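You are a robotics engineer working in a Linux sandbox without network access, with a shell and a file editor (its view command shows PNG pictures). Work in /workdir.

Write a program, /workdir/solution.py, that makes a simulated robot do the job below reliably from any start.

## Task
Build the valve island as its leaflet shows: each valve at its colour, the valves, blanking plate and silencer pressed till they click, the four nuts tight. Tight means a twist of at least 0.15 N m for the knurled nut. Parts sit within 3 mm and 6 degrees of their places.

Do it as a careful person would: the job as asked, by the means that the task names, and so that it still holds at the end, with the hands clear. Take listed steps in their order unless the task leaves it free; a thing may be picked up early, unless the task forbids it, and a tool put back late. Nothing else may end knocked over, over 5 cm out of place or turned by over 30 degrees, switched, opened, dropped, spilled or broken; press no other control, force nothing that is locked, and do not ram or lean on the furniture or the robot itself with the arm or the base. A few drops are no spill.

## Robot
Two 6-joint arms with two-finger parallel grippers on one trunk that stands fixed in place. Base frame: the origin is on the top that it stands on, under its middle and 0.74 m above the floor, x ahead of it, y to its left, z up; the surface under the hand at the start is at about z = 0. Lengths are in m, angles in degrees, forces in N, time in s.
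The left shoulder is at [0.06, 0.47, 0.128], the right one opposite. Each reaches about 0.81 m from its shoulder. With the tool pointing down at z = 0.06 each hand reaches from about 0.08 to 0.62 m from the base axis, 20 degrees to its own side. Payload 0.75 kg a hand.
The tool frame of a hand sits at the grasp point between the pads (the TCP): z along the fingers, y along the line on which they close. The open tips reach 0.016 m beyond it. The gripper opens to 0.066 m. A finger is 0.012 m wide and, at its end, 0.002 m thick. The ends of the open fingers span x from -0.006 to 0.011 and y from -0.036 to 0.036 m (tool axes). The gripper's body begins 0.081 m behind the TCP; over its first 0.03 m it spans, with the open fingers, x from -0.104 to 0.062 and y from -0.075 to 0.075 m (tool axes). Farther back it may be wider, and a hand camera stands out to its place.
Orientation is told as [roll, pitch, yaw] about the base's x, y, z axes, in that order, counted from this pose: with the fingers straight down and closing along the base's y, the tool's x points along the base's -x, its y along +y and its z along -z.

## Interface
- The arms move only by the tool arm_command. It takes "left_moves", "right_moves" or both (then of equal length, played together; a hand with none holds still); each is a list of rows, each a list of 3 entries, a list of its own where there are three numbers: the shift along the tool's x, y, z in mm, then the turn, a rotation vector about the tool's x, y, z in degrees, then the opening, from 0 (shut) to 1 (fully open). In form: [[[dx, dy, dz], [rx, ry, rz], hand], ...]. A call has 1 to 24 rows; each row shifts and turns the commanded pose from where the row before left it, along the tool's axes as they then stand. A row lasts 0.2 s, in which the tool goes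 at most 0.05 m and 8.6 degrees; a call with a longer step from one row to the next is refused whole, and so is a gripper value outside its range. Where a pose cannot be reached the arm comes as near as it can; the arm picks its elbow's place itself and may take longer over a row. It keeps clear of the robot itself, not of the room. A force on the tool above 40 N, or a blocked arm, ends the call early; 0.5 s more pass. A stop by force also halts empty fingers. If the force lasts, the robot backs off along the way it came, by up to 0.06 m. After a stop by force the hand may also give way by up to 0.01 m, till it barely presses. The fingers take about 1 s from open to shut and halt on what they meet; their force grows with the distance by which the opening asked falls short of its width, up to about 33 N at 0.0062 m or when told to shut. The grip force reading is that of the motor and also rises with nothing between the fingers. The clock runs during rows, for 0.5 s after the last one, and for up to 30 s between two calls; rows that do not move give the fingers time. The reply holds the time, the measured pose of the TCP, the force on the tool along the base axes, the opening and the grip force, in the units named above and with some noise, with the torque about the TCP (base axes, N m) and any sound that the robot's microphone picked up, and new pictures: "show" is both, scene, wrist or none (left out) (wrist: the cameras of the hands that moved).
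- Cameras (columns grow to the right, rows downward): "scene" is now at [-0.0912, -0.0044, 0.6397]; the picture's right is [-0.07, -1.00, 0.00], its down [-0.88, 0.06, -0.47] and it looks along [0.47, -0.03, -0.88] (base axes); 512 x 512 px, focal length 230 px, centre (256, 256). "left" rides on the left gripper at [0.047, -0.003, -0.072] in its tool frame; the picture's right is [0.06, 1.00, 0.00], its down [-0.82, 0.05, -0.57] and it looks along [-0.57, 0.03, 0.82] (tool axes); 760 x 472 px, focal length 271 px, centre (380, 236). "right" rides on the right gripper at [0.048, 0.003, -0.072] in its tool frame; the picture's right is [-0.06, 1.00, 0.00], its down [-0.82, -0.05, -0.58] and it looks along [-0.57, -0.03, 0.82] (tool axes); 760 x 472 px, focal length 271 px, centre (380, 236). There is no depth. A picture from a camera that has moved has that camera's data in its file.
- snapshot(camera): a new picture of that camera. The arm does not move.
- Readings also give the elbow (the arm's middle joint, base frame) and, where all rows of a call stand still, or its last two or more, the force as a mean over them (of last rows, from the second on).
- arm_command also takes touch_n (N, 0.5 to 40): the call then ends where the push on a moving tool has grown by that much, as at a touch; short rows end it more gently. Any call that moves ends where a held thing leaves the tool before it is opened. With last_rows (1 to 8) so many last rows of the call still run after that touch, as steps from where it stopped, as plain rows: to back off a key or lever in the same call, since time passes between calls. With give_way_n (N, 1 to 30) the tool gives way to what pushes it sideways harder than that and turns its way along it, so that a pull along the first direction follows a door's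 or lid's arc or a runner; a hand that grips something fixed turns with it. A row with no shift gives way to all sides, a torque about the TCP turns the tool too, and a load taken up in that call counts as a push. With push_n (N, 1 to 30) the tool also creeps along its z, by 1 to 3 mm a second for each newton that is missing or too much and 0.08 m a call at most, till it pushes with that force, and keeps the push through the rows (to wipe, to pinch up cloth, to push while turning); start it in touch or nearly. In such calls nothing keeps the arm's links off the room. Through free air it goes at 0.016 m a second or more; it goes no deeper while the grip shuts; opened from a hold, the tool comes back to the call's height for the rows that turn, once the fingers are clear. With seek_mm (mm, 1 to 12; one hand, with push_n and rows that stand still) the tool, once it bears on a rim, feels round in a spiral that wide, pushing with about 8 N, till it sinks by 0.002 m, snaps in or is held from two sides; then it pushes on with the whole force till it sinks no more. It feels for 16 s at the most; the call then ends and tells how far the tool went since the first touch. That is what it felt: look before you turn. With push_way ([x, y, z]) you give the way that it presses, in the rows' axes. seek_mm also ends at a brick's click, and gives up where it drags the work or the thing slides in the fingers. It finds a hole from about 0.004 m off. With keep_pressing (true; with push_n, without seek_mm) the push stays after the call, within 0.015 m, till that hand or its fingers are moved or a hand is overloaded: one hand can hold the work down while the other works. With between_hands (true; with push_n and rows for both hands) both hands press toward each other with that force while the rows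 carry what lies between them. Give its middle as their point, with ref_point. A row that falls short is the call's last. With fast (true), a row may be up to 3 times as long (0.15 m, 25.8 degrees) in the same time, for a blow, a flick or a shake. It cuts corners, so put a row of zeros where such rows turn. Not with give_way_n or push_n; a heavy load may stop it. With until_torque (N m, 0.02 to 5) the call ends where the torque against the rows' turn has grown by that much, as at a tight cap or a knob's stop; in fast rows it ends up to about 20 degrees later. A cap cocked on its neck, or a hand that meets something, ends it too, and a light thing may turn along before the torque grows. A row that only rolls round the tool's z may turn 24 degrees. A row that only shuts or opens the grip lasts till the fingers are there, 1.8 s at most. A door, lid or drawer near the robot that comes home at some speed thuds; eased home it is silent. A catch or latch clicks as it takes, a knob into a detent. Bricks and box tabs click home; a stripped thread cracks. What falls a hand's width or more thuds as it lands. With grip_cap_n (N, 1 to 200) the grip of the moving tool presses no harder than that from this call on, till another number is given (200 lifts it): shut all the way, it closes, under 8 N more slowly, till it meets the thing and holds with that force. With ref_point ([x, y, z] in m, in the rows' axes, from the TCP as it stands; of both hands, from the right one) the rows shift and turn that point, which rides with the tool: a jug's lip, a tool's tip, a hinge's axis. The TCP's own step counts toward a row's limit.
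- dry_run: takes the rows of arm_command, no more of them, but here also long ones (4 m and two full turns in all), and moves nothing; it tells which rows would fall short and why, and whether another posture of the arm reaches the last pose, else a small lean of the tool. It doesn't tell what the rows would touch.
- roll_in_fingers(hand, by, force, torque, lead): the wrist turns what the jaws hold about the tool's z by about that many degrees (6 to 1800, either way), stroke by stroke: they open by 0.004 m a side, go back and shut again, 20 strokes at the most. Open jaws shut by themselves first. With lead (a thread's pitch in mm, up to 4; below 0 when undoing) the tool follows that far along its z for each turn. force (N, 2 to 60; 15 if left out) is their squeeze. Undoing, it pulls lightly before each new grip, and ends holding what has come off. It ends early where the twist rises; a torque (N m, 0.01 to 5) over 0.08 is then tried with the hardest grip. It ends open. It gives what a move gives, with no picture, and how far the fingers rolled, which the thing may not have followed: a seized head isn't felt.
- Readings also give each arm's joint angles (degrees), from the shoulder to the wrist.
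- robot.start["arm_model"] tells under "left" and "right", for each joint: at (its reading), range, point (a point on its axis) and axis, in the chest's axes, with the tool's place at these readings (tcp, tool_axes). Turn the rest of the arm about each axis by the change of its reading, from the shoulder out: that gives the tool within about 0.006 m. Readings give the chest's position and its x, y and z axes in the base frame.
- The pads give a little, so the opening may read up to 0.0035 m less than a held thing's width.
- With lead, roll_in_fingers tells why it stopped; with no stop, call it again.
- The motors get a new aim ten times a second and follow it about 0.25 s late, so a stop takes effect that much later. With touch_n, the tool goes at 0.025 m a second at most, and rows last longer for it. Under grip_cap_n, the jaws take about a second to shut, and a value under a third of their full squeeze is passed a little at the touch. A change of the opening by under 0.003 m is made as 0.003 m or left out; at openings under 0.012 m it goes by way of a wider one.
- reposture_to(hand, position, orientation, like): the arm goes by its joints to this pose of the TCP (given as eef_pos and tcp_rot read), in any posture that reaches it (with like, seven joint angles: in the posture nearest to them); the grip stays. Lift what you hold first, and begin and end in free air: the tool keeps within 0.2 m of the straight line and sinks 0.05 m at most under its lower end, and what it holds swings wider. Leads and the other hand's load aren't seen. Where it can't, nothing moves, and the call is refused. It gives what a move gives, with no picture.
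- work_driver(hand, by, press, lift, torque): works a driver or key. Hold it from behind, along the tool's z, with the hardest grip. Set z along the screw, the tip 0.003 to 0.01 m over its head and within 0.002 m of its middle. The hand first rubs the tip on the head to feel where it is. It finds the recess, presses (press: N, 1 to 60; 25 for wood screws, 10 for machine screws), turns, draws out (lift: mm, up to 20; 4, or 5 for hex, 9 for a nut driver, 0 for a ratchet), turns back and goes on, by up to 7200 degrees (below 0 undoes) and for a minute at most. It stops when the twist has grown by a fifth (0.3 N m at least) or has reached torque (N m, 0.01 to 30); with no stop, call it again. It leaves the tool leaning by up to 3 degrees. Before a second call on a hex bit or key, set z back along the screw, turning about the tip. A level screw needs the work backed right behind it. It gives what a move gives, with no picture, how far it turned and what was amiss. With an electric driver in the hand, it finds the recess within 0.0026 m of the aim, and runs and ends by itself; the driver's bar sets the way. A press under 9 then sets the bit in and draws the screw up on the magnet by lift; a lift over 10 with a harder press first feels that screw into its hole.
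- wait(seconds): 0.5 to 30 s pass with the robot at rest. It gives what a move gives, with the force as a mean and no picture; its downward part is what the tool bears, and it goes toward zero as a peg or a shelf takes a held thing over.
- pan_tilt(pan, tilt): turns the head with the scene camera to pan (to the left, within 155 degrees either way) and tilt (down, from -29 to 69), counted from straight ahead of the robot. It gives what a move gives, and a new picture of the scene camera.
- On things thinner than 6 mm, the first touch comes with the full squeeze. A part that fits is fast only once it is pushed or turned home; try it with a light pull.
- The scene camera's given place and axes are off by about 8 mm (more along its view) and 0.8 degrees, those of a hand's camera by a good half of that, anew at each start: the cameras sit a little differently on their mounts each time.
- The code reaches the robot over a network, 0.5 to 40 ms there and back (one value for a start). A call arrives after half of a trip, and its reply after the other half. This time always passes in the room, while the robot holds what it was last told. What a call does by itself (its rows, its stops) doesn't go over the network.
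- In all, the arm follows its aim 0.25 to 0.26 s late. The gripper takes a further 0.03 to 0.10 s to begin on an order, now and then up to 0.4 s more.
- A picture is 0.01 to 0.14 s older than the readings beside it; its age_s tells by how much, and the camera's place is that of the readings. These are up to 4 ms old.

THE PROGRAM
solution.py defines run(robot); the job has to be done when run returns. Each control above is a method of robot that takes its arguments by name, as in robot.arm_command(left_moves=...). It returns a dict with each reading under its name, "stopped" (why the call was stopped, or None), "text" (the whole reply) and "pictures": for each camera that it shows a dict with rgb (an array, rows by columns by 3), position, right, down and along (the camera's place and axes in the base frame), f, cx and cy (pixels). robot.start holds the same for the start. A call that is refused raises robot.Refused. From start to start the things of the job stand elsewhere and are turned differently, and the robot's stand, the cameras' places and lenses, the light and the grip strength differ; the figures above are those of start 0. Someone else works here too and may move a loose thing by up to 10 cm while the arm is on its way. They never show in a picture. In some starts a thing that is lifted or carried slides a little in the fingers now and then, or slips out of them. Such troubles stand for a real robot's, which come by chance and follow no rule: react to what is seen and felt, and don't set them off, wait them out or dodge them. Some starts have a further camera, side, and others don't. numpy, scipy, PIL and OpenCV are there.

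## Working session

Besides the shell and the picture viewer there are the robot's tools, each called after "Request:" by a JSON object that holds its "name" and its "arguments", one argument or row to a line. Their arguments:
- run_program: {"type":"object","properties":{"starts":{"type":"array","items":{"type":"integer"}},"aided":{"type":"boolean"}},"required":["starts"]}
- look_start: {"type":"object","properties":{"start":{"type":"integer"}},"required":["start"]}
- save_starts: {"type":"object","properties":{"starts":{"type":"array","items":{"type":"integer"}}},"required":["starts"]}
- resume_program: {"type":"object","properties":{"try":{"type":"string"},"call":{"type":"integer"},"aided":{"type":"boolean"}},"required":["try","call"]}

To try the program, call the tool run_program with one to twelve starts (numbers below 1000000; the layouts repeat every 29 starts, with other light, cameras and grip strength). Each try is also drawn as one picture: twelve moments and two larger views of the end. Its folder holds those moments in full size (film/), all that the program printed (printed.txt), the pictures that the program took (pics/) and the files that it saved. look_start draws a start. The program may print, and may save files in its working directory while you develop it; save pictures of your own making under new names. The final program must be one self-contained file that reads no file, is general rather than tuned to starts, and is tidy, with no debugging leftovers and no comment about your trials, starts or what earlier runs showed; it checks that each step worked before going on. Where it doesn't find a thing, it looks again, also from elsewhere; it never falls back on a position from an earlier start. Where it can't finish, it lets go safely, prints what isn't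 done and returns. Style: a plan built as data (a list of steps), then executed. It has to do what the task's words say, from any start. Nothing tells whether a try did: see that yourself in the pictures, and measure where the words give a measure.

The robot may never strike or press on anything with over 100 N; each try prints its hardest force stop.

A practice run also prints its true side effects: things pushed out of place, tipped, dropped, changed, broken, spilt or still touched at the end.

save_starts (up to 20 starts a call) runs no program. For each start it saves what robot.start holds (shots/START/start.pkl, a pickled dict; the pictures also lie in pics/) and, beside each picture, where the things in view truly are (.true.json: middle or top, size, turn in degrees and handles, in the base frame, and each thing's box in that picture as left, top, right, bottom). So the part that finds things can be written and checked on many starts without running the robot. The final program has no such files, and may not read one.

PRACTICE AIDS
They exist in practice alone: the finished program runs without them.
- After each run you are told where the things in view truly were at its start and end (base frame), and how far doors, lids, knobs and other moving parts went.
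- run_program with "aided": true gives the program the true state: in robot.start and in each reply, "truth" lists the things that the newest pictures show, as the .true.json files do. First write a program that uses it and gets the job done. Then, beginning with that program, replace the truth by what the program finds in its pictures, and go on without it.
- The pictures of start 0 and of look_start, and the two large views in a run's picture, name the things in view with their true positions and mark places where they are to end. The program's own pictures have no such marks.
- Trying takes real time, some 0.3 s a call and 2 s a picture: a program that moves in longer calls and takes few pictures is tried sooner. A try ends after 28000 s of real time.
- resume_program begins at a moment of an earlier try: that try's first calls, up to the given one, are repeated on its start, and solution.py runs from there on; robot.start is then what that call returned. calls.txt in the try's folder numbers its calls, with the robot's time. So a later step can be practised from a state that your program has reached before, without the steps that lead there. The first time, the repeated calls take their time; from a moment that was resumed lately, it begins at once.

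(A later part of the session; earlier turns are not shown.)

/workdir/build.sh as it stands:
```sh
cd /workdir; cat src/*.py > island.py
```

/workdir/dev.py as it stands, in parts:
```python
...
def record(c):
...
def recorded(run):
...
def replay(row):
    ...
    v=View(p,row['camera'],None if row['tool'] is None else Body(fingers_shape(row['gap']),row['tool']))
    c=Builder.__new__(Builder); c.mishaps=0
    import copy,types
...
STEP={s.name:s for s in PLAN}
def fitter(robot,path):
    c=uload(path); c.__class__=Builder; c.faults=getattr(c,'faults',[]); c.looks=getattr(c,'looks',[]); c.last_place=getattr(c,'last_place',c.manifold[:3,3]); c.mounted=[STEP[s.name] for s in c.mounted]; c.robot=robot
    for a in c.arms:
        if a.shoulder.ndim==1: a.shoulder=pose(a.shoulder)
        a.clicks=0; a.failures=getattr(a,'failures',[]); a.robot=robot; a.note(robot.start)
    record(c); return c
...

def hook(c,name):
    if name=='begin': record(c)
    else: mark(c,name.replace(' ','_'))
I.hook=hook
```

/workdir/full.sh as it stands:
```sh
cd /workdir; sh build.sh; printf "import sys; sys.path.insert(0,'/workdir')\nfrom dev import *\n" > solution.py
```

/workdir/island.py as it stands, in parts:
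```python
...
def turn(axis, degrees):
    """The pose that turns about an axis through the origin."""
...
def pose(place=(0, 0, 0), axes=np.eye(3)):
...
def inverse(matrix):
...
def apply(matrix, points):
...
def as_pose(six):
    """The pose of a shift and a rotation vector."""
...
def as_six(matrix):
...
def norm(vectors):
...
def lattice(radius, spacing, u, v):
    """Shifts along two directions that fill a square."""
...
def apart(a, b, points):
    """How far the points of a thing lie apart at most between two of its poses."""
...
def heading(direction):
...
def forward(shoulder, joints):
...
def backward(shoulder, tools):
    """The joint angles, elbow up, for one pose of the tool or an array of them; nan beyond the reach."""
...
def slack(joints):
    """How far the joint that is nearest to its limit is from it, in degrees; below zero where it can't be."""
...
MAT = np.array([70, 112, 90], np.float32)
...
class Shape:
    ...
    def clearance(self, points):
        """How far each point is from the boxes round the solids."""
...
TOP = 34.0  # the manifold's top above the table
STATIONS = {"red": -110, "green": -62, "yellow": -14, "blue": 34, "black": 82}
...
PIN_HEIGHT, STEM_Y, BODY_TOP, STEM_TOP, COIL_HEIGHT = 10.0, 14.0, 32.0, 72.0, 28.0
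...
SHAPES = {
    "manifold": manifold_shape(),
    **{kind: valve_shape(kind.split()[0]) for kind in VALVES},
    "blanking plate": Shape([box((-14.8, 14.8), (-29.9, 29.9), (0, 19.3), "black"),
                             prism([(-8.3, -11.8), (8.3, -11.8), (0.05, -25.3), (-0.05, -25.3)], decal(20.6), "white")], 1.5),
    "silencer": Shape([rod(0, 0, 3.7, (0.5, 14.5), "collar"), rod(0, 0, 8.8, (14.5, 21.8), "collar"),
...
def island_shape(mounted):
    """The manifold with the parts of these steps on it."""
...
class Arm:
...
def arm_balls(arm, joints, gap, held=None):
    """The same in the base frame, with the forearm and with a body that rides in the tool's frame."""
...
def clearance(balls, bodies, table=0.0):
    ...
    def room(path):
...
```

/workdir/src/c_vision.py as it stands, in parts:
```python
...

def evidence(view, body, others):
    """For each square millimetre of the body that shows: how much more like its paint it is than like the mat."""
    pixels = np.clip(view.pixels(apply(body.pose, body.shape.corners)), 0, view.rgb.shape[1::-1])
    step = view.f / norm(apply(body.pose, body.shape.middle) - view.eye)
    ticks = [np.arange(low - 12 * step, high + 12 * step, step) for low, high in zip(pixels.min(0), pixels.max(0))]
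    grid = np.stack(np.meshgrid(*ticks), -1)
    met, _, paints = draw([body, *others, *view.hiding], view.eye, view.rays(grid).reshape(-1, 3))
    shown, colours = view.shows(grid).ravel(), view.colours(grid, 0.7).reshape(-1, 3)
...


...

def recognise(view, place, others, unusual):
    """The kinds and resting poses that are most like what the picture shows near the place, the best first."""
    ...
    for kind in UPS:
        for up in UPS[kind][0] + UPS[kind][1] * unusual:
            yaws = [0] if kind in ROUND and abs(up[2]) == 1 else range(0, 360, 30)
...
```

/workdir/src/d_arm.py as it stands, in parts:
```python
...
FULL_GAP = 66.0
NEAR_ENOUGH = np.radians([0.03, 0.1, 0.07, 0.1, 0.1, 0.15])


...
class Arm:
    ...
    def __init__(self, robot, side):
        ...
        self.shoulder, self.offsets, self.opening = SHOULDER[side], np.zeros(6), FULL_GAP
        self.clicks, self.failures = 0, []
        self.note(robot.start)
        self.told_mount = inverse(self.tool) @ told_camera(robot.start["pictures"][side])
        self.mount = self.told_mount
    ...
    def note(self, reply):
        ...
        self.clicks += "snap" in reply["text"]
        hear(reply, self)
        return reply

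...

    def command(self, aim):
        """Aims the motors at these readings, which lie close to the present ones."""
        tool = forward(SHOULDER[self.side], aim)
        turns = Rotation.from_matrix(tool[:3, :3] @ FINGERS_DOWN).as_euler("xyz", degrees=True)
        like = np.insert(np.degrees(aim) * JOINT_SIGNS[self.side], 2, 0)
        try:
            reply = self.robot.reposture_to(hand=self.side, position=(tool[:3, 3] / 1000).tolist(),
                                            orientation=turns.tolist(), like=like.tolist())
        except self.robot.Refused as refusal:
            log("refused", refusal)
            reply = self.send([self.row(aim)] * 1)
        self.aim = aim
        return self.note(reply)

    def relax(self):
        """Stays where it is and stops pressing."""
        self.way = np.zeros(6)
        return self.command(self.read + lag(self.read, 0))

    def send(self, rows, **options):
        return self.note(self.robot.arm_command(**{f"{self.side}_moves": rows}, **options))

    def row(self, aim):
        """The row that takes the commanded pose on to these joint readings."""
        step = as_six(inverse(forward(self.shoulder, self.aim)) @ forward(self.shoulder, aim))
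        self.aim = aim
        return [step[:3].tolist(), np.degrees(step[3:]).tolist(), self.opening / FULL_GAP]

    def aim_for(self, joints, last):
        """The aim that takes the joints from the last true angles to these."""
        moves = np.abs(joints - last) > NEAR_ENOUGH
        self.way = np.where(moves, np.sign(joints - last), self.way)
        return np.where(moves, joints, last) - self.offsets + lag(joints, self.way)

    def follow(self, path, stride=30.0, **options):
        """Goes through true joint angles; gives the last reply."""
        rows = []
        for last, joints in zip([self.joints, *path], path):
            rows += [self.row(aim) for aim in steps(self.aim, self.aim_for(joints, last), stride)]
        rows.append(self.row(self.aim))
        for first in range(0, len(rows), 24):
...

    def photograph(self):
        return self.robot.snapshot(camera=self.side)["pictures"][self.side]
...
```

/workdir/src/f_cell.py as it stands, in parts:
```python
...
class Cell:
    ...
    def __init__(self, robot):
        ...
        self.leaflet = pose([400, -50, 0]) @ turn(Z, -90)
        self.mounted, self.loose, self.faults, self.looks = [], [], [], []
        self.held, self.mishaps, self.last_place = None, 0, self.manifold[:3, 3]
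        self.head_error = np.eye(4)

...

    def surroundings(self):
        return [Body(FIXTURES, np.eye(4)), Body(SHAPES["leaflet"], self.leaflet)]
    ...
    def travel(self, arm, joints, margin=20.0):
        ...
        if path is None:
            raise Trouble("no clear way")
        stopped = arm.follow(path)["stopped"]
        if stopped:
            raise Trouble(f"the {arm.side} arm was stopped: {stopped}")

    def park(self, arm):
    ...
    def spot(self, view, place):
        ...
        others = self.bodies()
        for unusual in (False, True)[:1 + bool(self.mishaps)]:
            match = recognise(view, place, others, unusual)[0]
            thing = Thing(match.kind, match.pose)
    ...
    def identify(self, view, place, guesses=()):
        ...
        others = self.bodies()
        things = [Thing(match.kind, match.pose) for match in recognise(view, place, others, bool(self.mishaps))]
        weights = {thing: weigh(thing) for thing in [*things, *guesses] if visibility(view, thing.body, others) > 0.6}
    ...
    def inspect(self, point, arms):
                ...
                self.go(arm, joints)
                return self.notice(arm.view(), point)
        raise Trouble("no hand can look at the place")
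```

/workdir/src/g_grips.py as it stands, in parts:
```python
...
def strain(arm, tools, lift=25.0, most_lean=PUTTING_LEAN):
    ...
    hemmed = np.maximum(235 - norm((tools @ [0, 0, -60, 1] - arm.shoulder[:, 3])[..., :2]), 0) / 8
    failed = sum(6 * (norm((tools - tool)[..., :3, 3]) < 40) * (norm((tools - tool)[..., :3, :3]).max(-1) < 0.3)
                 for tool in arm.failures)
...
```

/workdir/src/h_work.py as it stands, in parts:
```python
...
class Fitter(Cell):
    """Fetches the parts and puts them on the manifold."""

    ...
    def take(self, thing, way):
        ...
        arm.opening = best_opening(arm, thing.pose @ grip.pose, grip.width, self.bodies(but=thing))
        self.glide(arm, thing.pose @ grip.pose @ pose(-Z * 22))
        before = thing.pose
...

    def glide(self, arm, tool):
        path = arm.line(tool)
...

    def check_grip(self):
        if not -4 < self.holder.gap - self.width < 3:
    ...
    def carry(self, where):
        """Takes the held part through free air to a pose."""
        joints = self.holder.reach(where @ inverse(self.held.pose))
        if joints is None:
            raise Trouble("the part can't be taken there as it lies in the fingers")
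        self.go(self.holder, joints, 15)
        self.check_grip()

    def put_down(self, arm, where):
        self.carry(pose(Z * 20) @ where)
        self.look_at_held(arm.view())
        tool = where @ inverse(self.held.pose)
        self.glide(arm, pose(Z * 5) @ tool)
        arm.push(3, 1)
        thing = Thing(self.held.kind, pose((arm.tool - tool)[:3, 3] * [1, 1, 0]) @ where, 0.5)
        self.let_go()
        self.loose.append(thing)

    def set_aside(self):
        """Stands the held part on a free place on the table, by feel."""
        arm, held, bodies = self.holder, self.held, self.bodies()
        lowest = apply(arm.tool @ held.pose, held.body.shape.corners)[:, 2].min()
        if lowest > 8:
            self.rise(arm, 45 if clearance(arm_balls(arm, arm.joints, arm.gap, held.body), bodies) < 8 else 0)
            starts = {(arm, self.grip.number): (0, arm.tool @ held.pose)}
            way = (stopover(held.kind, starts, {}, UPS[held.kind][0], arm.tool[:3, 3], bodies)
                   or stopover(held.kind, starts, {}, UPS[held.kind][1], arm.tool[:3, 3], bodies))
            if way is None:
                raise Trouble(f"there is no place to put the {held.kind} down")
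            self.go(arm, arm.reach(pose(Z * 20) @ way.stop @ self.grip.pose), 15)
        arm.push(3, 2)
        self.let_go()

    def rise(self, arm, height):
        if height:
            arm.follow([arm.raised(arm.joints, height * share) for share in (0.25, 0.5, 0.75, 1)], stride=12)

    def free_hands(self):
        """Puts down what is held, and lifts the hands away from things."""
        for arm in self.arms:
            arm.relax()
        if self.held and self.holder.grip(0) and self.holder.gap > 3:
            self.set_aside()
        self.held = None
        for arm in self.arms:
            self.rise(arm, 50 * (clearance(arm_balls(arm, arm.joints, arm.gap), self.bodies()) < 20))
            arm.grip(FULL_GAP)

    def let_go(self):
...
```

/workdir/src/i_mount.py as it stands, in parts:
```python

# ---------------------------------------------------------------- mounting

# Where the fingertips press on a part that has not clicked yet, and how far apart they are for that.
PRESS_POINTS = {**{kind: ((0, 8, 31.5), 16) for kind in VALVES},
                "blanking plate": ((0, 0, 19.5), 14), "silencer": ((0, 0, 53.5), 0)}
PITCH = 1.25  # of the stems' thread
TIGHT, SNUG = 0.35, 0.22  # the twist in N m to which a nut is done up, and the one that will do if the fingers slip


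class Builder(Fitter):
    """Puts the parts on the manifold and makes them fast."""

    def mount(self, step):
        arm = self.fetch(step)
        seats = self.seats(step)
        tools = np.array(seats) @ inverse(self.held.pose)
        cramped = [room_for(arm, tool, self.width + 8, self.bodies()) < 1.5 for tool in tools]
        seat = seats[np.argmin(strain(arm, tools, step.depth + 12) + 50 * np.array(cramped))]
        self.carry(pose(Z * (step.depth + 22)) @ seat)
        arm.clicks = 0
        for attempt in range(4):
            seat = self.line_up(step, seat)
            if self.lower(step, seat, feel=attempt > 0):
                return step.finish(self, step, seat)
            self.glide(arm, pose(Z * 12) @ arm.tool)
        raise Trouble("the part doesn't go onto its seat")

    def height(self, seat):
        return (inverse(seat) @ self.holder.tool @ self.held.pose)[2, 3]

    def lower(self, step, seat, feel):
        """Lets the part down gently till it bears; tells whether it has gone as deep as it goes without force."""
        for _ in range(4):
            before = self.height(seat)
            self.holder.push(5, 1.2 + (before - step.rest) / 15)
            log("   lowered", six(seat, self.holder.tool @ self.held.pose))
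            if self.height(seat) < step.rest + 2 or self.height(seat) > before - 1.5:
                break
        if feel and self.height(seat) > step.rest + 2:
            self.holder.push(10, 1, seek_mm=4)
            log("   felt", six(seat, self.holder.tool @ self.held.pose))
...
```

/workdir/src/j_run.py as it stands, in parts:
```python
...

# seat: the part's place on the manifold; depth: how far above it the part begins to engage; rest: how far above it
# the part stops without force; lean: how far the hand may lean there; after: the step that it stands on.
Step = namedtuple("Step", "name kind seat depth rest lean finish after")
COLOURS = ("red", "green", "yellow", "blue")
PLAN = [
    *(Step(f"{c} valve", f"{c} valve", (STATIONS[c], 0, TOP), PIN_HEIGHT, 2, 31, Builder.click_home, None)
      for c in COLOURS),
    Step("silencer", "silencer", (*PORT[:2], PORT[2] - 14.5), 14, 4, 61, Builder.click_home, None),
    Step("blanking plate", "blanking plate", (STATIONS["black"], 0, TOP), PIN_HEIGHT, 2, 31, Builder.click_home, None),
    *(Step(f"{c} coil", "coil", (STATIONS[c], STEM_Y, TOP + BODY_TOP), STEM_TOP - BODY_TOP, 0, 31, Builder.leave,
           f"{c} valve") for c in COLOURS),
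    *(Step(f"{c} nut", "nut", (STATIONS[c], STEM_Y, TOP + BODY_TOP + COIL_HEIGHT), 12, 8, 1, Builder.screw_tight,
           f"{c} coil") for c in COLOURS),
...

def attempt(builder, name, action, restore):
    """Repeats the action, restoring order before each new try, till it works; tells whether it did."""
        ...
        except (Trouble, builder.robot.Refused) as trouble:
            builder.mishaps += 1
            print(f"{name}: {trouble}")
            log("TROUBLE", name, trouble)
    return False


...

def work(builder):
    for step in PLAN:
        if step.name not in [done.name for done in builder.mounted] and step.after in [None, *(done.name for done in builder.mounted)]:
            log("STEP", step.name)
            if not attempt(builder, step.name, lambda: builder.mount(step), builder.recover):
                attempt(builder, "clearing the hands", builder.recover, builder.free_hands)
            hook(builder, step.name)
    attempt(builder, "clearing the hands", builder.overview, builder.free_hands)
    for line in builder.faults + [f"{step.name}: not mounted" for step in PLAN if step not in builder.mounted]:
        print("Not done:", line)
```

```bash
cd /workdir && cp -r src src_043 && python - <<'E'
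from sub import sub
p='src/d_arm.py'
s=open(p).read()
a=s.index('    def command(self, aim):'); b=s.index('    def photograph(self):')
new='''    def command(self, aim):
        """Aims the motors at these readings, which lie close to the present ones."""
        tool = forward(SHOULDER[self.side], aim)
        turns = Rotation.from_matrix(tool[:3, :3] @ FINGERS_DOWN).as_euler("xyz", degrees=True)
        like = np.insert(np.degrees(aim) * JOINT_SIGNS[self.side], 2, 0)
        try:
            self.note(self.robot.reposture_to(hand=self.side, position=(tool[:3, 3] / 1000).tolist(),
                                              orientation=turns.tolist(), like=like.tolist()))
        except self.robot.Refused as refusal:
            log("refused", refusal)
            self.send([self.row(each) for each in steps(self.aim, aim, 10)][:24])
        self.aim = aim

    def relax(self):
        """Stays where it is and stops pressing."""
        self.way = np.zeros(6)
        self.command(self.read + lag(self.read, 0))

    def send(self, rows, **options):
        return self.note(self.robot.arm_command(**{f"{self.side}_moves": rows}, **options))

    def row(self, aim):
        """The row that takes the commanded pose on to these joint readings."""
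        step = as_six(inverse(forward(self.shoulder, self.aim)) @ forward(self.shoulder, aim))
        self.aim = aim
        return [step[:3].tolist(), np.degrees(step[3:]).tolist(), self.opening / FULL_GAP]

    def drive(self, aims, stride, pause=1):
        """Takes the motors' aim through these readings, a stride a row; tells why it was stopped, if it was."""
        rows = [self.row(each) for aim in aims for each in steps(self.aim, aim, stride)]
        rows += [self.row(self.aim)] * pause
        for first in range(0, len(rows), 24):
            stopped = self.send(rows[first:first + 24])["stopped"]
            if stopped:
                self.aim = self.read
                self.relax()
                return stopped
        return None

    def aims_along(self, path):
        """The aims that take the joints through these true angles."""
        for last, joints in zip([self.joints, *path], path):
            moves = np.abs(joints - last) > NEAR_ENOUGH
            self.way = np.where(moves, np.sign(joints - last), self.way)
            yield np.where(moves, joints, last) - self.offsets + lag(joints, self.way)

    def follow(self, path, stride=30.0):
        """Goes through true joint angles."""
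        self.trim = np.zeros(6)
        stopped = self.drive(self.aims_along(path), stride)
        if stopped:
            raise Trouble(f"the {self.side} arm was {stopped}")
        self.check_arrival(forward(self.shoulder, path[-1]), 15)

    def check_arrival(self, goal, within):
        if norm((self.tool - goal)[:3, 3]) > within:
            log("      short", (self.tool - goal)[:3, 3], goal[:3, 3])
            self.failures.append(goal)
            raise Trouble(f"the {self.side} arm didn't get where it was sent")

    def joints_for(self, tool):
        joints = backward(self.shoulder, tool)
        if slack(joints) < -0.9:
            self.failures.append(tool)
            raise Trouble(f"the {self.side} arm is at the end of its reach")
        return joints

    def glide(self, goal):
        """Goes straight to a pose of the tool."""
        start = self.tool
        six = as_six(inverse(start) @ goal)
        count = max(1, math.ceil(norm(six[:3]) / 15), math.ceil(norm(six[3:]) / 0.1))
        path = [self.reach(start @ as_pose(six * index / count)) for index in range(1, count)]
        self.follow([joints for joints in path if joints is not None] + [self.joints_for(goal)], stride=12)

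    def rise(self, height):
        """Goes up by that much, or as far as it gets."""
        self.drive(self.aims_along([self.raised(self.joints, height * share) for share in (0.25, 0.5, 0.75, 1)]), 12)

    def downward(self, tool):
        """The way that each joint turns as the tool goes down from this pose."""
        return np.where(backward(self.shoulder, pose(-Z * 5) @ tool) > backward(self.shoulder, tool), 1, -1)

    def alight(self, goal, within=0.4):
        """Comes down exactly to a pose of the tool. With the same run-up each time, friction is the same each time."""
        joints, self.way = self.joints_for(goal), self.downward(goal)
        above = joints - self.way * np.maximum(self.way * (joints - self.raised(joints, 10)), RUN_UP)
        for _ in range(4):
            self.command(above - self.offsets + lag(joints, -self.way) + self.trim)
            self.command(joints - self.offsets + lag(joints, self.way) + self.trim)
            log("      miss", (self.tool - goal)[:3, 3], np.degrees(self.joints - joints))
            self.trim = np.clip(self.trim + 0.8 * (joints - self.joints), -0.012, 0.012)
            if norm((self.tool - goal)[:3, 3] * [1, 1, 0.4]) < within:
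                break
        self.check_arrival(goal, 4)

    def lower(self, most):
        """Goes straight down by that much, or till the tool bears on something with a few newtons."""
        start, way = self.tool, self.downward(self.tool)
        lead = self.aim - self.joints + lag(self.joints, way) - lag(self.joints, self.way)
        for depth in np.linspace(0, most, math.ceil(most / 7) + 1)[1:]:
            joints = self.reach(pose(-Z * depth) @ start)
            if joints is None or self.drive([joints + lead], 3, pause=0) or (self.tool - start)[2, 3] + depth > 5:
                break
            log("      sank", round(depth, 1), (self.tool - start)[:3, 3])
        log("      lowered", (self.tool - start)[:3, 3])
        self.relax()

    def press(self, force):
        """Presses straight down with that force for a moment, by aiming the soft joints beyond where they stand."""
        sinking = [self.tool[2, 3] - forward(self.shoulder, self.joints + each)[2, 3] for each in 1e-3 * np.eye(6)]
        torques = force * np.array(sinking)
        self.drive([self.read + torques / STIFFNESS + lag(self.read, np.sign(torques))], 14, pause=3)
        log("      pressed", force, self.force, self.clicks, self.tool[:3, 3])
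        self.relax()

    def grip(self, opening):
        self.opening = min(opening, FULL_GAP)
        self.send([self.row(self.aim)] * 3)

    @property
    def wrist(self):
        return math.degrees(self.joints[5])

    def roll(self, degrees, pause=0, **options):
        """Turns the last joint alone, then stands still for some rows; tells why it was stopped, if it was."""
        count = max(1, math.ceil(abs(degrees) / 23))
        self.aim = self.aim + np.eye(6)[5] * math.radians(degrees)
        turning = [[0, 0, 0], [0, 0, degrees / count], self.opening / FULL_GAP]
        stopped = self.send([turning] * count + [self.row(self.aim)] * pause, **options)["stopped"]
        if stopped:
            self.aim = self.read
            self.relax()
        return stopped

'''
open(p,'w').write(s[:a]+new+s[b:])
sub(p,('NEAR_ENOUGH = np.radians([0.03, 0.1, 0.07, 0.1, 0.1, 0.15])\n','''NEAR_ENOUGH = np.radians([0.03, 0.1, 0.07, 0.1, 0.1, 0.15])  # a joint isn't moved for less
RUN_UP = np.radians([0.15, 0.3, 0.3, 0.3, 0.3, 0.3])  # after so much, a joint's friction has settled
STIFFNESS = np.array([75, 240, 260, 60, 110, 15])  # in N m per radian
'''),
('''        self.clicks, self.failures = 0, []
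        self.note(robot.start)
''','''        self.clicks, self.failures, self.trim = 0, [], np.zeros(6)
        self.note(robot.start)
        self.aim = self.read
'''),
('''        hear(reply, self)
''','''        self.force = reading("ft_force")
        hear(reply, self)
'''))

p='src/f_cell.py'
sub(p,('''        stopped = arm.follow(path)["stopped"]
        if stopped:
            raise Trouble(f"the {arm.side} arm was stopped: {stopped}")
''','''        arm.follow(path)
'''),
('''            raise Trouble("no clear way")
''','''            arm.failures.append(forward(arm.shoulder, joints))
            raise Trouble(f"the {arm.side} arm has no clear way")
'''),
('''        self.mounted, self.loose, self.faults, self.looks = [], [], [], []
        self.held, self.mishaps, self.last_place = None, 0, self.manifold[:3, 3]
''','''        self.mounted, self.loose, self.looks = [], [], []
        self.upset = set()  # the kinds of which one may have come to lie in an unusual way
        self.held, self.last_place = None, self.manifold[:3, 3]
'''),
('for unusual in (False, True)[:1 + bool(self.mishaps)]:\n            match = recognise(view, place, others, unusual)[0]','for upset in [(), self.upset][:1 + bool(self.upset)]:\n            match = recognise(view, place, others, upset)[0]'),
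('recognise(view, place, others, bool(self.mishaps))','recognise(view, place, others, self.upset)'),
('''    def surroundings(self):''','''    def island_without(self, step):
        return Body(island_shape(tuple(other for other in self.mounted if other != step)), self.manifold)

    def surroundings(self):'''))
sub('src/c_vision.py',('def recognise(view, place, others, unusual):','def recognise(view, place, others, upset):'),('UPS[kind][1] * unusual','UPS[kind][1] * (kind in upset)'))
sub('src/g_grips.py',('(norm((tools - tool)[..., :3, 3]) < 40)','(norm((tools - tool)[..., :3, 3]) < 80)'))

p='src/h_work.py'
s=open(p).read()
s=s.replace('self.glide(arm, ','arm.glide(')
a=s.index('    def glide(self, arm, tool):'); b=s.index('    def check_grip(self):')
s=s[:a]+s[b:]
a=s.index('    def put_down(self, arm, where):')
s=s[:a]+'''    def put_down(self, arm, where):
        self.carry(pose(Z * 20) @ where)
        self.look_at_held(arm.view())
        tool = where @ inverse(self.held.pose)
        arm.glide(pose(Z * 6) @ tool)
        arm.lower(11)
        thing = Thing(self.held.kind, pose((arm.tool - tool)[:3, 3] * [1, 1, 0]) @ where, 0.5)
        self.let_go()
        self.loose.append(thing)

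    def set_aside(self):
        """Stands the held part on a free place on the table, by feel."""
        arm, held, bodies = self.holder, self.held, self.bodies()

        def lowest():
            return apply(arm.tool @ held.pose, held.body.shape.corners)[:, 2].min()

        if lowest() > 8:
            if clearance(arm_balls(arm, arm.joints, arm.gap, held.body), bodies) < 8:
                arm.rise(45)
            starts = {(arm, self.grip.number): (0, arm.tool @ self.grip_pose_of_held())}
            way = (stopover(held.kind, starts, {}, UPS[held.kind][0], arm.tool[:3, 3], bodies)
                   or stopover(held.kind, starts, {}, UPS[held.kind][1], arm.tool[:3, 3], bodies))
            if way:
                self.go(arm, arm.joints_for(pose(Z * 20) @ way.stop @ self.grip.pose), 15)
        arm.lower(lowest() + 15)
        self.let_go()

    def free_hands(self):
        """Puts down what is held, and lifts the hands away from things."""
        for arm in self.arms:
            arm.relax()
        if self.held:
            self.holder.grip(0)
            if self.holder.gap > 3:
                self.set_aside()
        self.held = None
        for arm in self.arms:
            arm.grip(arm.gap + 8)
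            if clearance(arm_balls(arm, arm.joints, arm.gap), self.bodies()) < 20:
                arm.rise(50)
            arm.grip(FULL_GAP)

    def let_go(self):
        """Opens the fingers as far as there is room, and draws them back."""
        arm, self.held = self.holder, None
        arm.grip(best_opening(arm, arm.tool, self.width, self.bodies()) or self.width + 6)
        for back, rise in ((60, 0), (45, 15), (25, 25), (0, 25)):
            tool = pose(Z * rise) @ arm.tool @ pose(-Z * back)
            if arm.reach(tool) is not None:
                return arm.glide(tool)
        return arm.rise(25)
'''.replace('arm.tool @ self.grip_pose_of_held()','arm.tool @ held.pose')
open(p,'w').write(s)
sub(p,('''        arm.glide(tool @ pose(-Z * 4))
        arm.settle(tool, 1.2, tries=4)
''','''        arm.glide(pose(Z * 4) @ tool)
        arm.alight(tool, 0.9)
'''),
('''        arm.glide(pose(Z * 25) @ arm.tool)
        self.check_grip()''','''        arm.rise(25)
        self.check_grip()'''),
('''        joints = self.holder.reach(where @ inverse(self.held.pose))
        if joints is None:
            raise Trouble("the part can't be taken there as it lies in the fingers")
        self.go(self.holder, joints, 15)
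''','''        self.go(self.holder, self.holder.joints_for(where @ inverse(self.held.pose)), 15)
'''),
('"""Fetches the parts and puts them on the manifold."""','"""Fetches the parts, turning them over and passing them on by way of the table where need be."""'))

open('src/i_mount.py','w').write('''

# ---------------------------------------------------------------- mounting

# Where the fingertips press on a part that has not clicked yet, and how far apart they are for that.
PRESS_POINTS = {**{kind: ((0, 8, 31.5), 16) for kind in VALVES},
                "blanking plate": ((0, 0, 19.5), 14), "silencer": ((0, 0, 53.5), 0)}
PITCH, FREE_TURNS = 1.25, 5.5  # of the stems' thread, and how far a nut is sure to run on it before it bears
TIGHT, SNUG = 0.35, 0.22  # the twist in N m to which a nut is done up, and the one that will do if the fingers slip
NUT_GRIP, NUT_OPENING = 20.0, 33.0  # the tool's height over the foot of a nut that it turns, and the gap between grips


def next_shift(misses):
    """Where beside its seat, as that is seen, a part is likeliest to go on after it did not at these places."""
    shifts = lattice(3.6, 0.4, X, Y)
    return shifts[np.argmin((norm(shifts) / 1.8) ** 2 + sum(3 * np.exp(-(norm(shifts - miss) / 1.1) ** 2) for miss in misses))]


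class Builder(Fitter):
    """Puts the parts on the manifold and makes them fast."""

    def __init__(self, robot):
        super().__init__(robot)
        self.turns = {}

    def mount(self, step):
        if step not in self.mounted:
            self.put_on(step)
        step.finish(self, step)

    def look_at_island(self, view):
        """The island's pose as a hand's picture shows it."""
        shape = self.island.shape
        carried = [Body(self.held.body.shape, self.holder.tool @ self.held.pose)] if self.held else []

        def fitted(where):
            edges = visible_edges(view, Body(shape, where), carried)
            where = sweep(view, where, edges, pose(where[:3, 3]), lattice(7, 0.7, X, Y), Z, (-1, -0.5, 0, 0.5, 1))
            return fit(view, Body(shape, where), [1, 1, 0.5, 0.1, 0.1, 0.5], (3, 2, 2), carried)

        seen = fitted(self.manifold)
        if seen.quality < 0.4:
            poses = [self.manifold @ turn(Z, yaw) for yaw in range(-8, 9, 2)]
            seen = fitted(search(view, shape, poses, 20, carried, cells=80)[0][1])
            log("   widely")
        log("   island", round(seen.quality, 2), seen.count, six(self.manifold, seen.pose))
        if seen.quality < 0.4:
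            raise Trouble("the manifold is no longer where it was")
        if apart(seen.pose, self.manifold, [(-150, 0, TOP), (150, 0, TOP)]) > 2.2:
            self.manifold = level(seen.pose)
        return seen.pose

    def look_at_seat(self, step, like):
        """Measures the held part and its seat in one picture; gives the seat's pose."""
        self.check_grip()
        view = self.holder.view()
        self.look_at_held(view)
        seat = nearest_equivalent(step.kind, self.look_at_island(view) @ pose(step.seat), like)
        log("   rel", six(seat, self.holder.tool @ self.held.pose))
        return seat

    def offset(self, seat):
        """Where the held part is, counted from its seat."""
        return (inverse(seat) @ self.holder.tool @ self.held.pose)[:3, 3]

    def put_on(self, step):
        """Fetches the part and lets it down onto its seat; a part that clicks gets a first press there."""
        arm = self.fetch(step)
        seats = self.seats(step)
        tools = np.array(seats) @ inverse(self.held.pose)
        cramped = [room_for(arm, tool, self.width + 8, self.bodies()) < 1.5 for tool in tools]
        seat = seats[np.argmin(strain(arm, tools, step.depth + 12) + 50 * np.array(cramped))]
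        self.carry(pose(Z * (step.depth + 20)) @ seat)
        seat = self.look_at_seat(step, seat)
        arm.glide(seat @ pose(Z * (step.depth + 7)) @ inverse(self.held.pose))
        self.feel_for_seat(step, self.look_at_seat(step, seat))
        self.mounted.append(step)
        self.held, self.turns[step] = None, 0.0
        for force in step.presses:
            if not arm.clicks:
                arm.press(force)
        self.let_go()

    def feel_for_seat(self, step, seat):
        """Lets the part down, here and there beside the last try, till it goes as deep as it does without force."""
        def is_on():
            return arm.clicks or self.offset(seat)[2] < step.rest + 2.2

        arm, misses = self.holder, []
        for each in self.arms:
            each.clicks = 0
        for _ in range(12):
            arm.alight(seat @ pose(next_shift(misses) + Z * (step.depth + 4)) @ inverse(self.held.pose))
            log("   entry", six(seat, arm.tool @ self.held.pose))
            arm.lower(step.depth - step.rest + 9)
            log("   down", step.kind, six(seat, arm.tool @ self.held.pose))
            if not is_on():
                seat = self.look_at_seat(step, seat)
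            if is_on():
                self.check_grip()
                if not arm.clicks and self.offset(seat)[2] < step.rest - 3.5:
                    raise Trouble(f"the {step.kind} goes down too far")
                return
            misses.append(self.offset(seat) * [1, 1, 0])
            arm.rise(step.depth + 6 - self.offset(seat)[2])
        raise Trouble(f"the {step.kind} doesn't go onto its seat")

    def check_in_place(self, step):
        """Makes sure by a picture that the part is on its seat."""
        point = apply(self.manifold, step.seat)
        arm = self.holder if norm(self.holder.tool[:3, 3] - point) < 150 else self.look_from_above(point, self.arms)
        view = arm.view()
        seat = self.look_at_island(view) @ pose(step.seat)
        share = presence(view, Body(SHAPES[step.kind], seat), [self.island_without(step)])
        log("   present", round(share, 2))
        if share < 0.5:
            self.mounted.remove(step)
            raise Trouble(f"the {step.kind} is not on its seat")

    def come_over(self, point, choices, opening):
        """Takes the fingertips down to a point of the island, with one of these arms and yaws, leaning if need be."""
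        tips, bodies, ways = apply(self.manifold, point), self.bodies(), []
        for (arm, yaw), lean in itertools.product(choices, (0, 10, 20, 30)):
            axes = tool_axes(yaw, lean, heading(tips - arm.shoulder[:3, 3]))
            tool = pose(tips - axes @ TIPS, axes)
            if np.isfinite(strain(arm, tool)) and room_for(arm, tool, opening, bodies) > 1:
                ways.append((float(strain(arm, tool)), arm, tool))
        if not ways:
            raise Trouble("no hand can get at the part")
        _, self.holder, tool = min(ways, key=lambda way: way[0])
        self.holder.grip(opening)
        self.hover(self.holder, tool, [(0, 45), (0, 25)])
        tool = inverse(self.manifold) @ tool
        island = self.look_at_island(self.holder.view())
        self.holder.glide(pose(Z * 8) @ island @ tool)
        self.holder.alight(island @ tool, 0.9)
        return island

    def click_home(self, step):
        """Presses on the part with the fingertips, harder and harder, unless it has clicked already."""
        if any(arm.clicks for arm in self.arms):
            return
        point, opening = PRESS_POINTS[step.kind]
        yaws = [heading(self.manifold[:3, 1]) + flip for flip in (0, 180)]
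        self.come_over(np.add(step.seat, point) + Z * (step.rest + 4), list(itertools.product(self.arms, yaws)), opening)
        arm = self.holder
        arm.lower(12)
        for force in (25, 33, 41, 48, 55):
            if not arm.clicks:
                arm.press(force)
        arm.rise(45)
        if not arm.clicks:
            self.check_in_place(step)
            raise Trouble(f"the {step.kind} doesn't click")

    def wrist_room(self, arm, place):
        """The longest run of angles of the last joint through which the upright hand can turn at this place."""
        joints, bodies = backward(arm.shoulder, pose(place, FINGERS_DOWN)), self.surroundings()

        def clear(degrees):
            turned = np.r_[joints[:5], math.radians(degrees)]
            return slack(turned) > 0 and clearance(arm_balls(arm, turned, NUT_OPENING), bodies) > 15

        runs = [list(run) for free, run in itertools.groupby(range(-155, 156, 5), clear) if free]
        return [(degrees, math.degrees(joints[5]) - degrees) for degrees in max(runs, key=len, default=[])]

    def screw_tight(self, step):
        """Runs the nut down stroke by stroke, centring the hand on it for each, till it is tight."""
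        height = max(step.rest - PITCH * self.turns[step], 0)
        place = apply(self.manifold, step.seat) + Z * (step.rest + NUT_GRIP)
        rooms = {arm: self.wrist_room(arm, place) for arm in self.arms}
        choices = [(arm, yaw) for arm, room in rooms.items() if len(room) > max(14, *(0.6 * len(r) for r in rooms.values()))
                   for _, yaw in room[2:-2:3]]
        island = self.come_over(np.add(step.seat, Z * (height + NUT_GRIP - TIPS[2])), choices, NUT_OPENING)
        arm, seat, tight = self.holder, island @ pose(step.seat), False
        (least, _), *_, (most, _) = rooms[arm]
        nut, self.width = seat @ pose(Z * height), SHAPES["nut"].size[0]
        arm.glide(pose(nut[:3, 3] + Z * NUT_GRIP, tool_axes(heading(-arm.tool[:3, 0]))))
        while self.turns[step] < FREE_TURNS + 4:
            if not tight:
                arm.roll(least - arm.wrist)
            nut = self.look_at_nut(step, nut)
            height = (nut - seat)[2, 3]
            if tight and height < 2.5:
                return self.let_go()
            arm.alight(pose(nut[:3, 3] + Z * NUT_GRIP, tool_axes(heading(-arm.tool[:3, 0]))), 0.5)
            arm.grip(0)
            tight = self.stroke(step, most, (height - 3) / PITCH)
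            arm.relax()
            arm.grip(NUT_OPENING)
        raise Trouble("the nut turns without getting tight")

    def look_at_nut(self, step, where):
        """The pose of a nut on its stem, near this one."""
        view, others = self.holder.view(), [self.island_without(step)]
        edges = visible_edges(view, Body(SHAPES["nut"], where), others)
        shifts = [shift + Z * rise for shift in lattice(3, 0.75, X, Y) for rise in np.arange(-3, 3.1, 0.75)]
        rough = sweep(view, where, edges, where, shifts, Z, [0])
        seen = fit(view, Body(SHAPES["nut"], rough), [1, 1, 1.5, 0.1, 0.1, 0.1], (4, 3, 2), others)
        log("   nut", round(seen.quality, 2), seen.count, six(where, seen.pose)[:3], (inverse(self.holder.tool) @ seen.pose)[:3, 3])
        if seen.quality < 0.45:
            self.holder.rise(45)
            self.check_in_place(step)
            raise Trouble("the nut can't be made out on its stem")
        return seen.pose

    def stroke(self, step, most, free_turns):
        """Turns the nut, briskly while it is sure to run free and else in small steps; tells whether it got tight."""
        arm, twists = self.holder, [0.0]
        brisk = min(most - arm.wrist, 360 * max(free_turns, FREE_TURNS - self.turns[step]))
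        while most - arm.wrist > 10 and abs(arm.gap - self.width + 1) < 1.7:
            before = arm.wrist
            if brisk > 15:
                arm.roll(brisk, until_torque=0.12)
                brisk = 0
            else:
                arm.roll(14 if twists[-1] < 0.13 else 6, pause=3)
                twists.append(arm.twist)
            self.turns[step] += (arm.wrist - before) / 360
            log("   stroke", round(self.turns[step], 2), round(arm.twist, 2), arm.tool[:3, 3].round(1), round(arm.gap, 1))
            if twists[-1] > TIGHT or sum(twist > SNUG for twist in twists) > 3:
                return True
        return False

    def prepare(self):
        """Finds the manifold, measures the arms on it and takes stock of the table."""
        view = self.overview()
        self.find_manifold(view)
        self.find_leaflet(view)
        self.measure_arms()
        view = self.overview()
        self.correct_head(view)
        self.find_leaflet(view)
        self.survey(view)

    def recover(self):
        """Frees the hands after a trouble and takes stock of the table anew."""
        self.free_hands()
        view = self.overview()
        before = self.manifold
        self.find_manifold(view)
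        if apart(before, self.manifold, self.island.shape.corners) < 7:
            self.manifold = before
        self.survey(view)
''')
E
cat sub.py; ls runs/039_start5; grep -n "def inspect" -A18 src/f_cell.py | head -5
```

```text
def sub(p,*pairs):
    s=open(p).read()
    for a,b in pairs:
        assert s.count(a)>=1,(p,a); s=s.replace(a,b)
    open(p,'w').write(s)
blanking_plate.pkl
blue_coil.pkl
blue_nut.pkl
blue_valve.pkl
calls.txt
film
film.png
green_coil.pkl
green_nut.pkl
green_valve.pkl
out.txt
pics
printed.txt
ready.pkl
red_coil.pkl
red_nut.pkl
red_valve.pkl
silencer.pkl
solution.py
views.pkl
yellow_coil.pkl
yellow_nut.pkl
yellow_valve.pkl
238:    def inspect(self, point, arms):
239-        """Looks at what lies round a point from as steeply above as one of these arms can, from a new side each time."""
240-        point, bodies, choices = point * [1, 1, 0], self.bodies(), []
241-        for arm, yaw, lean, distance in itertools.product(arms, range(0, 360, 30), (0, 15, 30, 45, 55), (205, 245)):
242-            tool = viewing(point, tool_axes(yaw, lean, heading(point - arm.shoulder[:3, 3])), distance)
```

```bash
cd /workdir && python - <<'E'
from sub import sub
sub('src/f_cell.py',('''    def inspect(self, point, arms):
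        """Looks at what lies round a point from as steeply above as one of these arms can, from a new side each time."""
        point, bodies, choices = point * [1, 1, 0], self.bodies(), []
''','''    def inspect(self, point, arms):
        """Looks at what lies on the table round a point."""
        point = point * [1, 1, 0]
        self.notice(self.look_from_above(point, arms).view(), point)

    def look_from_above(self, point, arms):
        """Takes the camera of one of these arms as steeply over a point as can be, to a new side each time."""
        bodies, choices = self.bodies(), []
'''),('''                return self.notice(arm.view(), point)
''','''                return arm
'''))
sub('src/c_vision.py',('''def evidence(view, body, others):
    """For each square millimetre of the body that shows: how much more like its paint it is than like the mat."""
    pixels = np.clip(view.pixels(apply(body.pose, body.shape.corners)), 0, view.rgb.shape[1::-1])
    step = view.f / norm(apply(body.pose, body.shape.middle) - view.eye)
    ticks = [np.arange(low - 12 * step, high + 12 * step, step) for low, high in zip(pixels.min(0), pixels.max(0))]
    grid = np.stack(np.meshgrid(*ticks), -1)
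''','''def pixels_round(view, body):
    """A grid of pixels, a millimetre apart at the body, that covers it and a rim round it."""
    pixels = np.clip(view.pixels(apply(body.pose, body.shape.corners)), 0, view.rgb.shape[1::-1])
    step = view.f / norm(apply(body.pose, body.shape.middle) - view.eye)
    ticks = [np.arange(low - 12 * step, high + 12 * step, step) for low, high in zip(pixels.min(0), pixels.max(0))]
    return np.stack(np.meshgrid(*ticks), -1)


def presence(view, body, others):
    """The share of the body's place in the picture that looks more like it than like what would lie behind it."""
    grid = pixels_round(view, body)
    rays = view.rays(grid).reshape(-1, 3)
    met, _, there = draw([body, *others, *view.hiding], view.eye, rays)
    there, gone = contrast(there), contrast(draw([*others, *view.hiding], view.eye, rays)[2])
    seen = contrast(view.colours(grid, 0.7).reshape(-1, 3) * MAT / mat_colour(view.rgb[::8, ::8].reshape(-1, 3) + 0.0))
    telling = view.shows(grid).ravel() & (met == 0) & (norm(there - gone) > 0.6)
    return (norm(seen - there) < norm(seen - gone))[telling].sum() / max(telling.sum(), 1)


def evidence(view, body, others):
    """For each square millimetre of the body that shows: how much more like its paint it is than like the mat."""
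    grid = pixels_round(view, body)
'''))
sub('src/i_mount.py',('''        while self.turns[step] < FREE_TURNS + 4:
            if not tight:''','''        for _ in range(12 * 310 // (most - least) + 3):
            if not tight:'''),
('''        arm, twists = self.holder, [0.0]
        brisk''','''        arm, gap, twists = self.holder, self.holder.gap, [0.0]
        brisk'''),
('while most - arm.wrist > 10 and abs(arm.gap - self.width + 1) < 1.7:','while most - arm.wrist > 10 and arm.gap > max(gap - 1.3, self.width - 4):'))
sub('src/j_run.py',('''# seat: the part's place on the manifold; depth: how far above it the part begins to engage; rest: how far above it
# the part stops without force; lean: how far the hand may lean there; after: the step that it stands on.
Step = namedtuple("Step", "name kind seat depth rest lean finish after")''','''# seat: the part's place on the manifold; depth: how far above it the part begins to engage; rest: how far above it
# the part stops without force; lean: how far the hand may lean there; presses: the forces to try before letting go;
# finish: what makes the part fast; after: the step that it stands on.
Step = namedtuple("Step", "name kind seat depth rest lean presses finish after")'''),
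('(STATIONS[c], 0, TOP), PIN_HEIGHT, 2, 31, Builder.click_home','(STATIONS[c], -0.5, TOP), PIN_HEIGHT, 2, 31, (20, 30), Builder.click_home'),
('14, 4, 61, Builder','14, 4, 61, (20,), Builder'),
('TOP), PIN_HEIGHT, 2, 31, Builder','TOP), PIN_HEIGHT, 2, 31, (20, 30), Builder'),
('0, 31, Builder.leave','0, 31, (), Builder.check_in_place'),
('12, 8, 1, Builder','12, 7.5, 16, (), Builder'),
('''            builder.mishaps += 1
''','''            builder.upset.add(kind)
'''),
('def attempt(builder, name, action, restore):','def attempt(builder, name, action, restore, kind=None):'),
('''            log("TROUBLE", name, trouble)
''','''            log("TROUBLE", name, trouble)
            hook(builder, "trouble")
'''))
s=open('src/j_run.py').read()
s=s[:s.index('def work(builder):')]+'''def work(builder):
    for step in PLAN:
        if step not in builder.done and step.after in [None, *(done.name for done in builder.done)]:
            log("STEP", step.name)
            if attempt(builder, step.name, lambda: builder.mount(step), builder.recover, step.kind):
                builder.done.append(step)
            else:
                attempt(builder, "clearing the hands", builder.recover, builder.free_hands)
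            hook(builder, step.name)
    attempt(builder, "clearing the hands", builder.overview, builder.free_hands)
    for step in PLAN:
        if step not in builder.done:
            print("Not done:", step.name)
'''
open('src/j_run.py','w').write(s)
sub('src/i_mount.py',('        self.turns = {}\n','        self.done, self.turns = [], {}\n'))
sub('dev.py',("    if name=='begin': record(c)\n","    if name=='begin': record(c)\n    elif name=='trouble':\n        c.troubles=getattr(c,'troubles',0)+1\n        if c.troubles>=LIMIT[0]: raise SystemExit('too many troubles')\n"),
("def hook(c,name):","LIMIT=[5]\ndef hook(c,name):"),
("c.faults=getattr(c,'faults',[]); ","c.upset=getattr(c,'upset',set()); c.troubles=0; c.turns={STEP[k.name]:v for k,v in getattr(c,'turns',{}).items()}; c.done=[STEP[s.name] for s in getattr(c,'done',c.mounted)]; "),
("a.clicks=0; a.failures","a.clicks=0; a.trim=np.zeros(6); a.failures"),
("c.mishaps=0","c.upset=set()"))
E
sh build.sh; cat > t55.py <<'E'
from dev import *
for run in sys.argv[1:]:
    rows=recorded('runs/'+run); out=[]
    for i,r in enumerate(rows):
        if r['side']=='scene' or r['held'] is not None or i<25: continue
        c,v=replay(r); c.held=None
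        todo=[s for s in PLAN if s not in c.mounted]
        if not todo: continue
        step=todo[0]
        if norm(r['tool'][:3,3]-apply(c.manifold,step.seat))>150: continue
        try: isl=c.look_at_island(v)
        except Trouble: continue
        res=[]
        for s in [step]+[t for t in todo[1:] if t.after is None or t.after in [m.name for m in c.mounted]][:2]:
            body=Body(SHAPES[s.kind],isl@pose(s.seat)); oth=[Body(c.island.shape,isl)]
            res.append('%s %.2f(%.1f)'%(s.name,presence(v,body,oth),visibility(v,body,oth)))
        print(run,i,res)
E
python t55.py 039_start5 039_start7 2>&1 | tail -50; rm -f out.txt
```

```text
039_start5 32 ['red valve 0.92(1.0)', 'green valve 0.10(0.6)', 'yellow valve 0.07(0.6)']
039_start5 48 ['green valve 0.19(0.1)', 'yellow valve 0.06(0.4)', 'blue valve 0.00(0.0)']
039_start5 49 ['green valve 0.00(0.0)', 'yellow valve 0.04(0.0)', 'blue valve 0.00(0.0)']
039_start5 54 ['green valve 0.93(1.0)', 'yellow valve 0.09(0.7)', 'blue valve 0.06(0.5)']
039_start5 72 ['yellow valve 0.04(0.4)', 'blue valve 0.04(0.3)', 'silencer 0.00(0.0)']
039_start5 73 ['yellow valve 0.00(0.1)', 'blue valve 0.05(0.1)', 'silencer 0.00(0.0)']
039_start5 77 ['yellow valve 0.99(1.0)', 'blue valve 0.09(0.6)', 'silencer 0.11(0.8)']
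039_start5 96 ['blue valve 0.78(0.2)', 'silencer 0.63(0.3)', 'blanking plate 0.00(0.2)']
039_start5 97 ['blue valve 0.00(0.0)', 'silencer 0.00(0.0)', 'blanking plate 0.00(0.0)']
039_start5 101 ['blue valve 0.94(1.0)', 'silencer 0.11(0.9)', 'blanking plate 0.03(0.6)']
039_start5 108 ['silencer 0.62(0.8)', 'blanking plate 0.02(1.0)', 'red coil 0.02(0.1)']
039_start5 115 ['blanking plate 0.92(1.0)', 'red coil 0.01(1.0)', 'green coil 0.13(1.0)']
039_start5 128 ['red coil 0.94(1.0)', 'green coil 0.14(0.8)', 'yellow coil 0.06(1.0)']
039_start5 136 ['green coil 0.86(1.0)', 'yellow coil 0.14(0.9)', 'blue coil 0.10(0.9)']
039_start5 143 ['yellow coil 0.98(1.0)', 'blue coil 0.16(0.9)', 'red nut 0.03(1.0)']
039_start5 149 ['blue coil 0.95(1.0)', 'red nut 0.03(1.0)', 'green nut 0.03(1.0)']
039_start5 158 ['red nut 0.90(1.0)', 'green nut 0.01(1.0)', 'yellow nut 0.00(0.0)']
039_start5 164 ['green nut 0.87(1.0)', 'yellow nut 0.26(1.0)', 'blue nut 0.90(0.2)']
039_start5 170 ['yellow nut 0.83(1.0)', 'blue nut 0.60(0.9)']
039_start5 175 ['blue nut 0.00(0.0)']
039_start5 180 ['blue nut 0.81(1.0)']
039_start7 36 ['red valve 0.61(1.0)', 'green valve 0.08(0.8)', 'yellow valve 0.04(0.9)']
039_start7 45 ['green valve 0.00(0.9)', 'yellow valve 0.01(0.8)', 'blue valve 0.02(0.7)']
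039_start7 46 ['green valve 0.03(0.2)', 'yellow valve 0.02(0.2)', 'blue valve 0.02(0.1)']
039_start7 52 ['green valve 0.97(1.0)', 'yellow valve 0.03(0.7)', 'blue valve 0.02(0.9)']
039_start7 63 ['yellow valve 0.94(1.0)', 'blue valve 0.12(0.9)', 'silencer 0.05(0.8)']
039_start7 74 ['blue valve 0.95(1.0)', 'silencer 0.04(0.9)', 'blanking plate 0.04(1.0)']
039_start7 82 ['silencer 0.66(0.8)', 'blanking plate 0.02(1.0)', 'red coil 0.00(0.0)']
039_start7 89 ['silencer 0.84(1.0)', 'blanking plate 0.01(1.0)', 'red coil 0.00(0.0)']
039_start7 91 ['silencer 0.78(0.9)', 'blanking plate 0.02(1.0)', 'red coil 0.00(0.0)']
039_start7 119 ['silencer 0.99(0.8)', 'blanking plate 0.01(1.0)', 'red coil 0.00(0.0)']
039_start7 121 ['silencer 0.00(0.0)', 'blanking plate 0.00(0.1)', 'red coil 0.00(0.0)']
039_start7 149 ['silencer 0.98(0.8)', 'blanking plate 0.01(1.0)', 'red coil 0.00(0.0)']
039_start7 151 ['silencer 0.95(0.9)', 'blanking plate 0.16(1.0)', 'red coil 0.05(0.8)']
039_start7 179 ['silencer 1.00(1.0)', 'blanking plate 0.02(1.0)', 'red coil 0.00(0.0)']
039_start7 209 ['silencer 0.91(1.0)', 'blanking plate 0.01(1.0)', 'red coil 0.00(0.0)']
039_start7 236 ['silencer 0.00(0.0)', 'blanking plate 0.04(0.5)', 'red coil 0.00(0.0)']
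039_start7 240 ['silencer 0.84(0.9)', 'blanking plate 0.98(1.0)', 'red coil 0.00(0.0)']
039_start7 243 ['silencer 0.86(0.9)', 'red coil 0.00(0.0)', 'green coil 0.10(0.9)']
039_start7 252 ['silencer 0.00(0.0)', 'green coil 0.00(0.0)', 'yellow coil 0.00(0.0)']
```

```bash
cd /workdir && sh full.sh && python -c "import dev"
```

```text
(no output)
```

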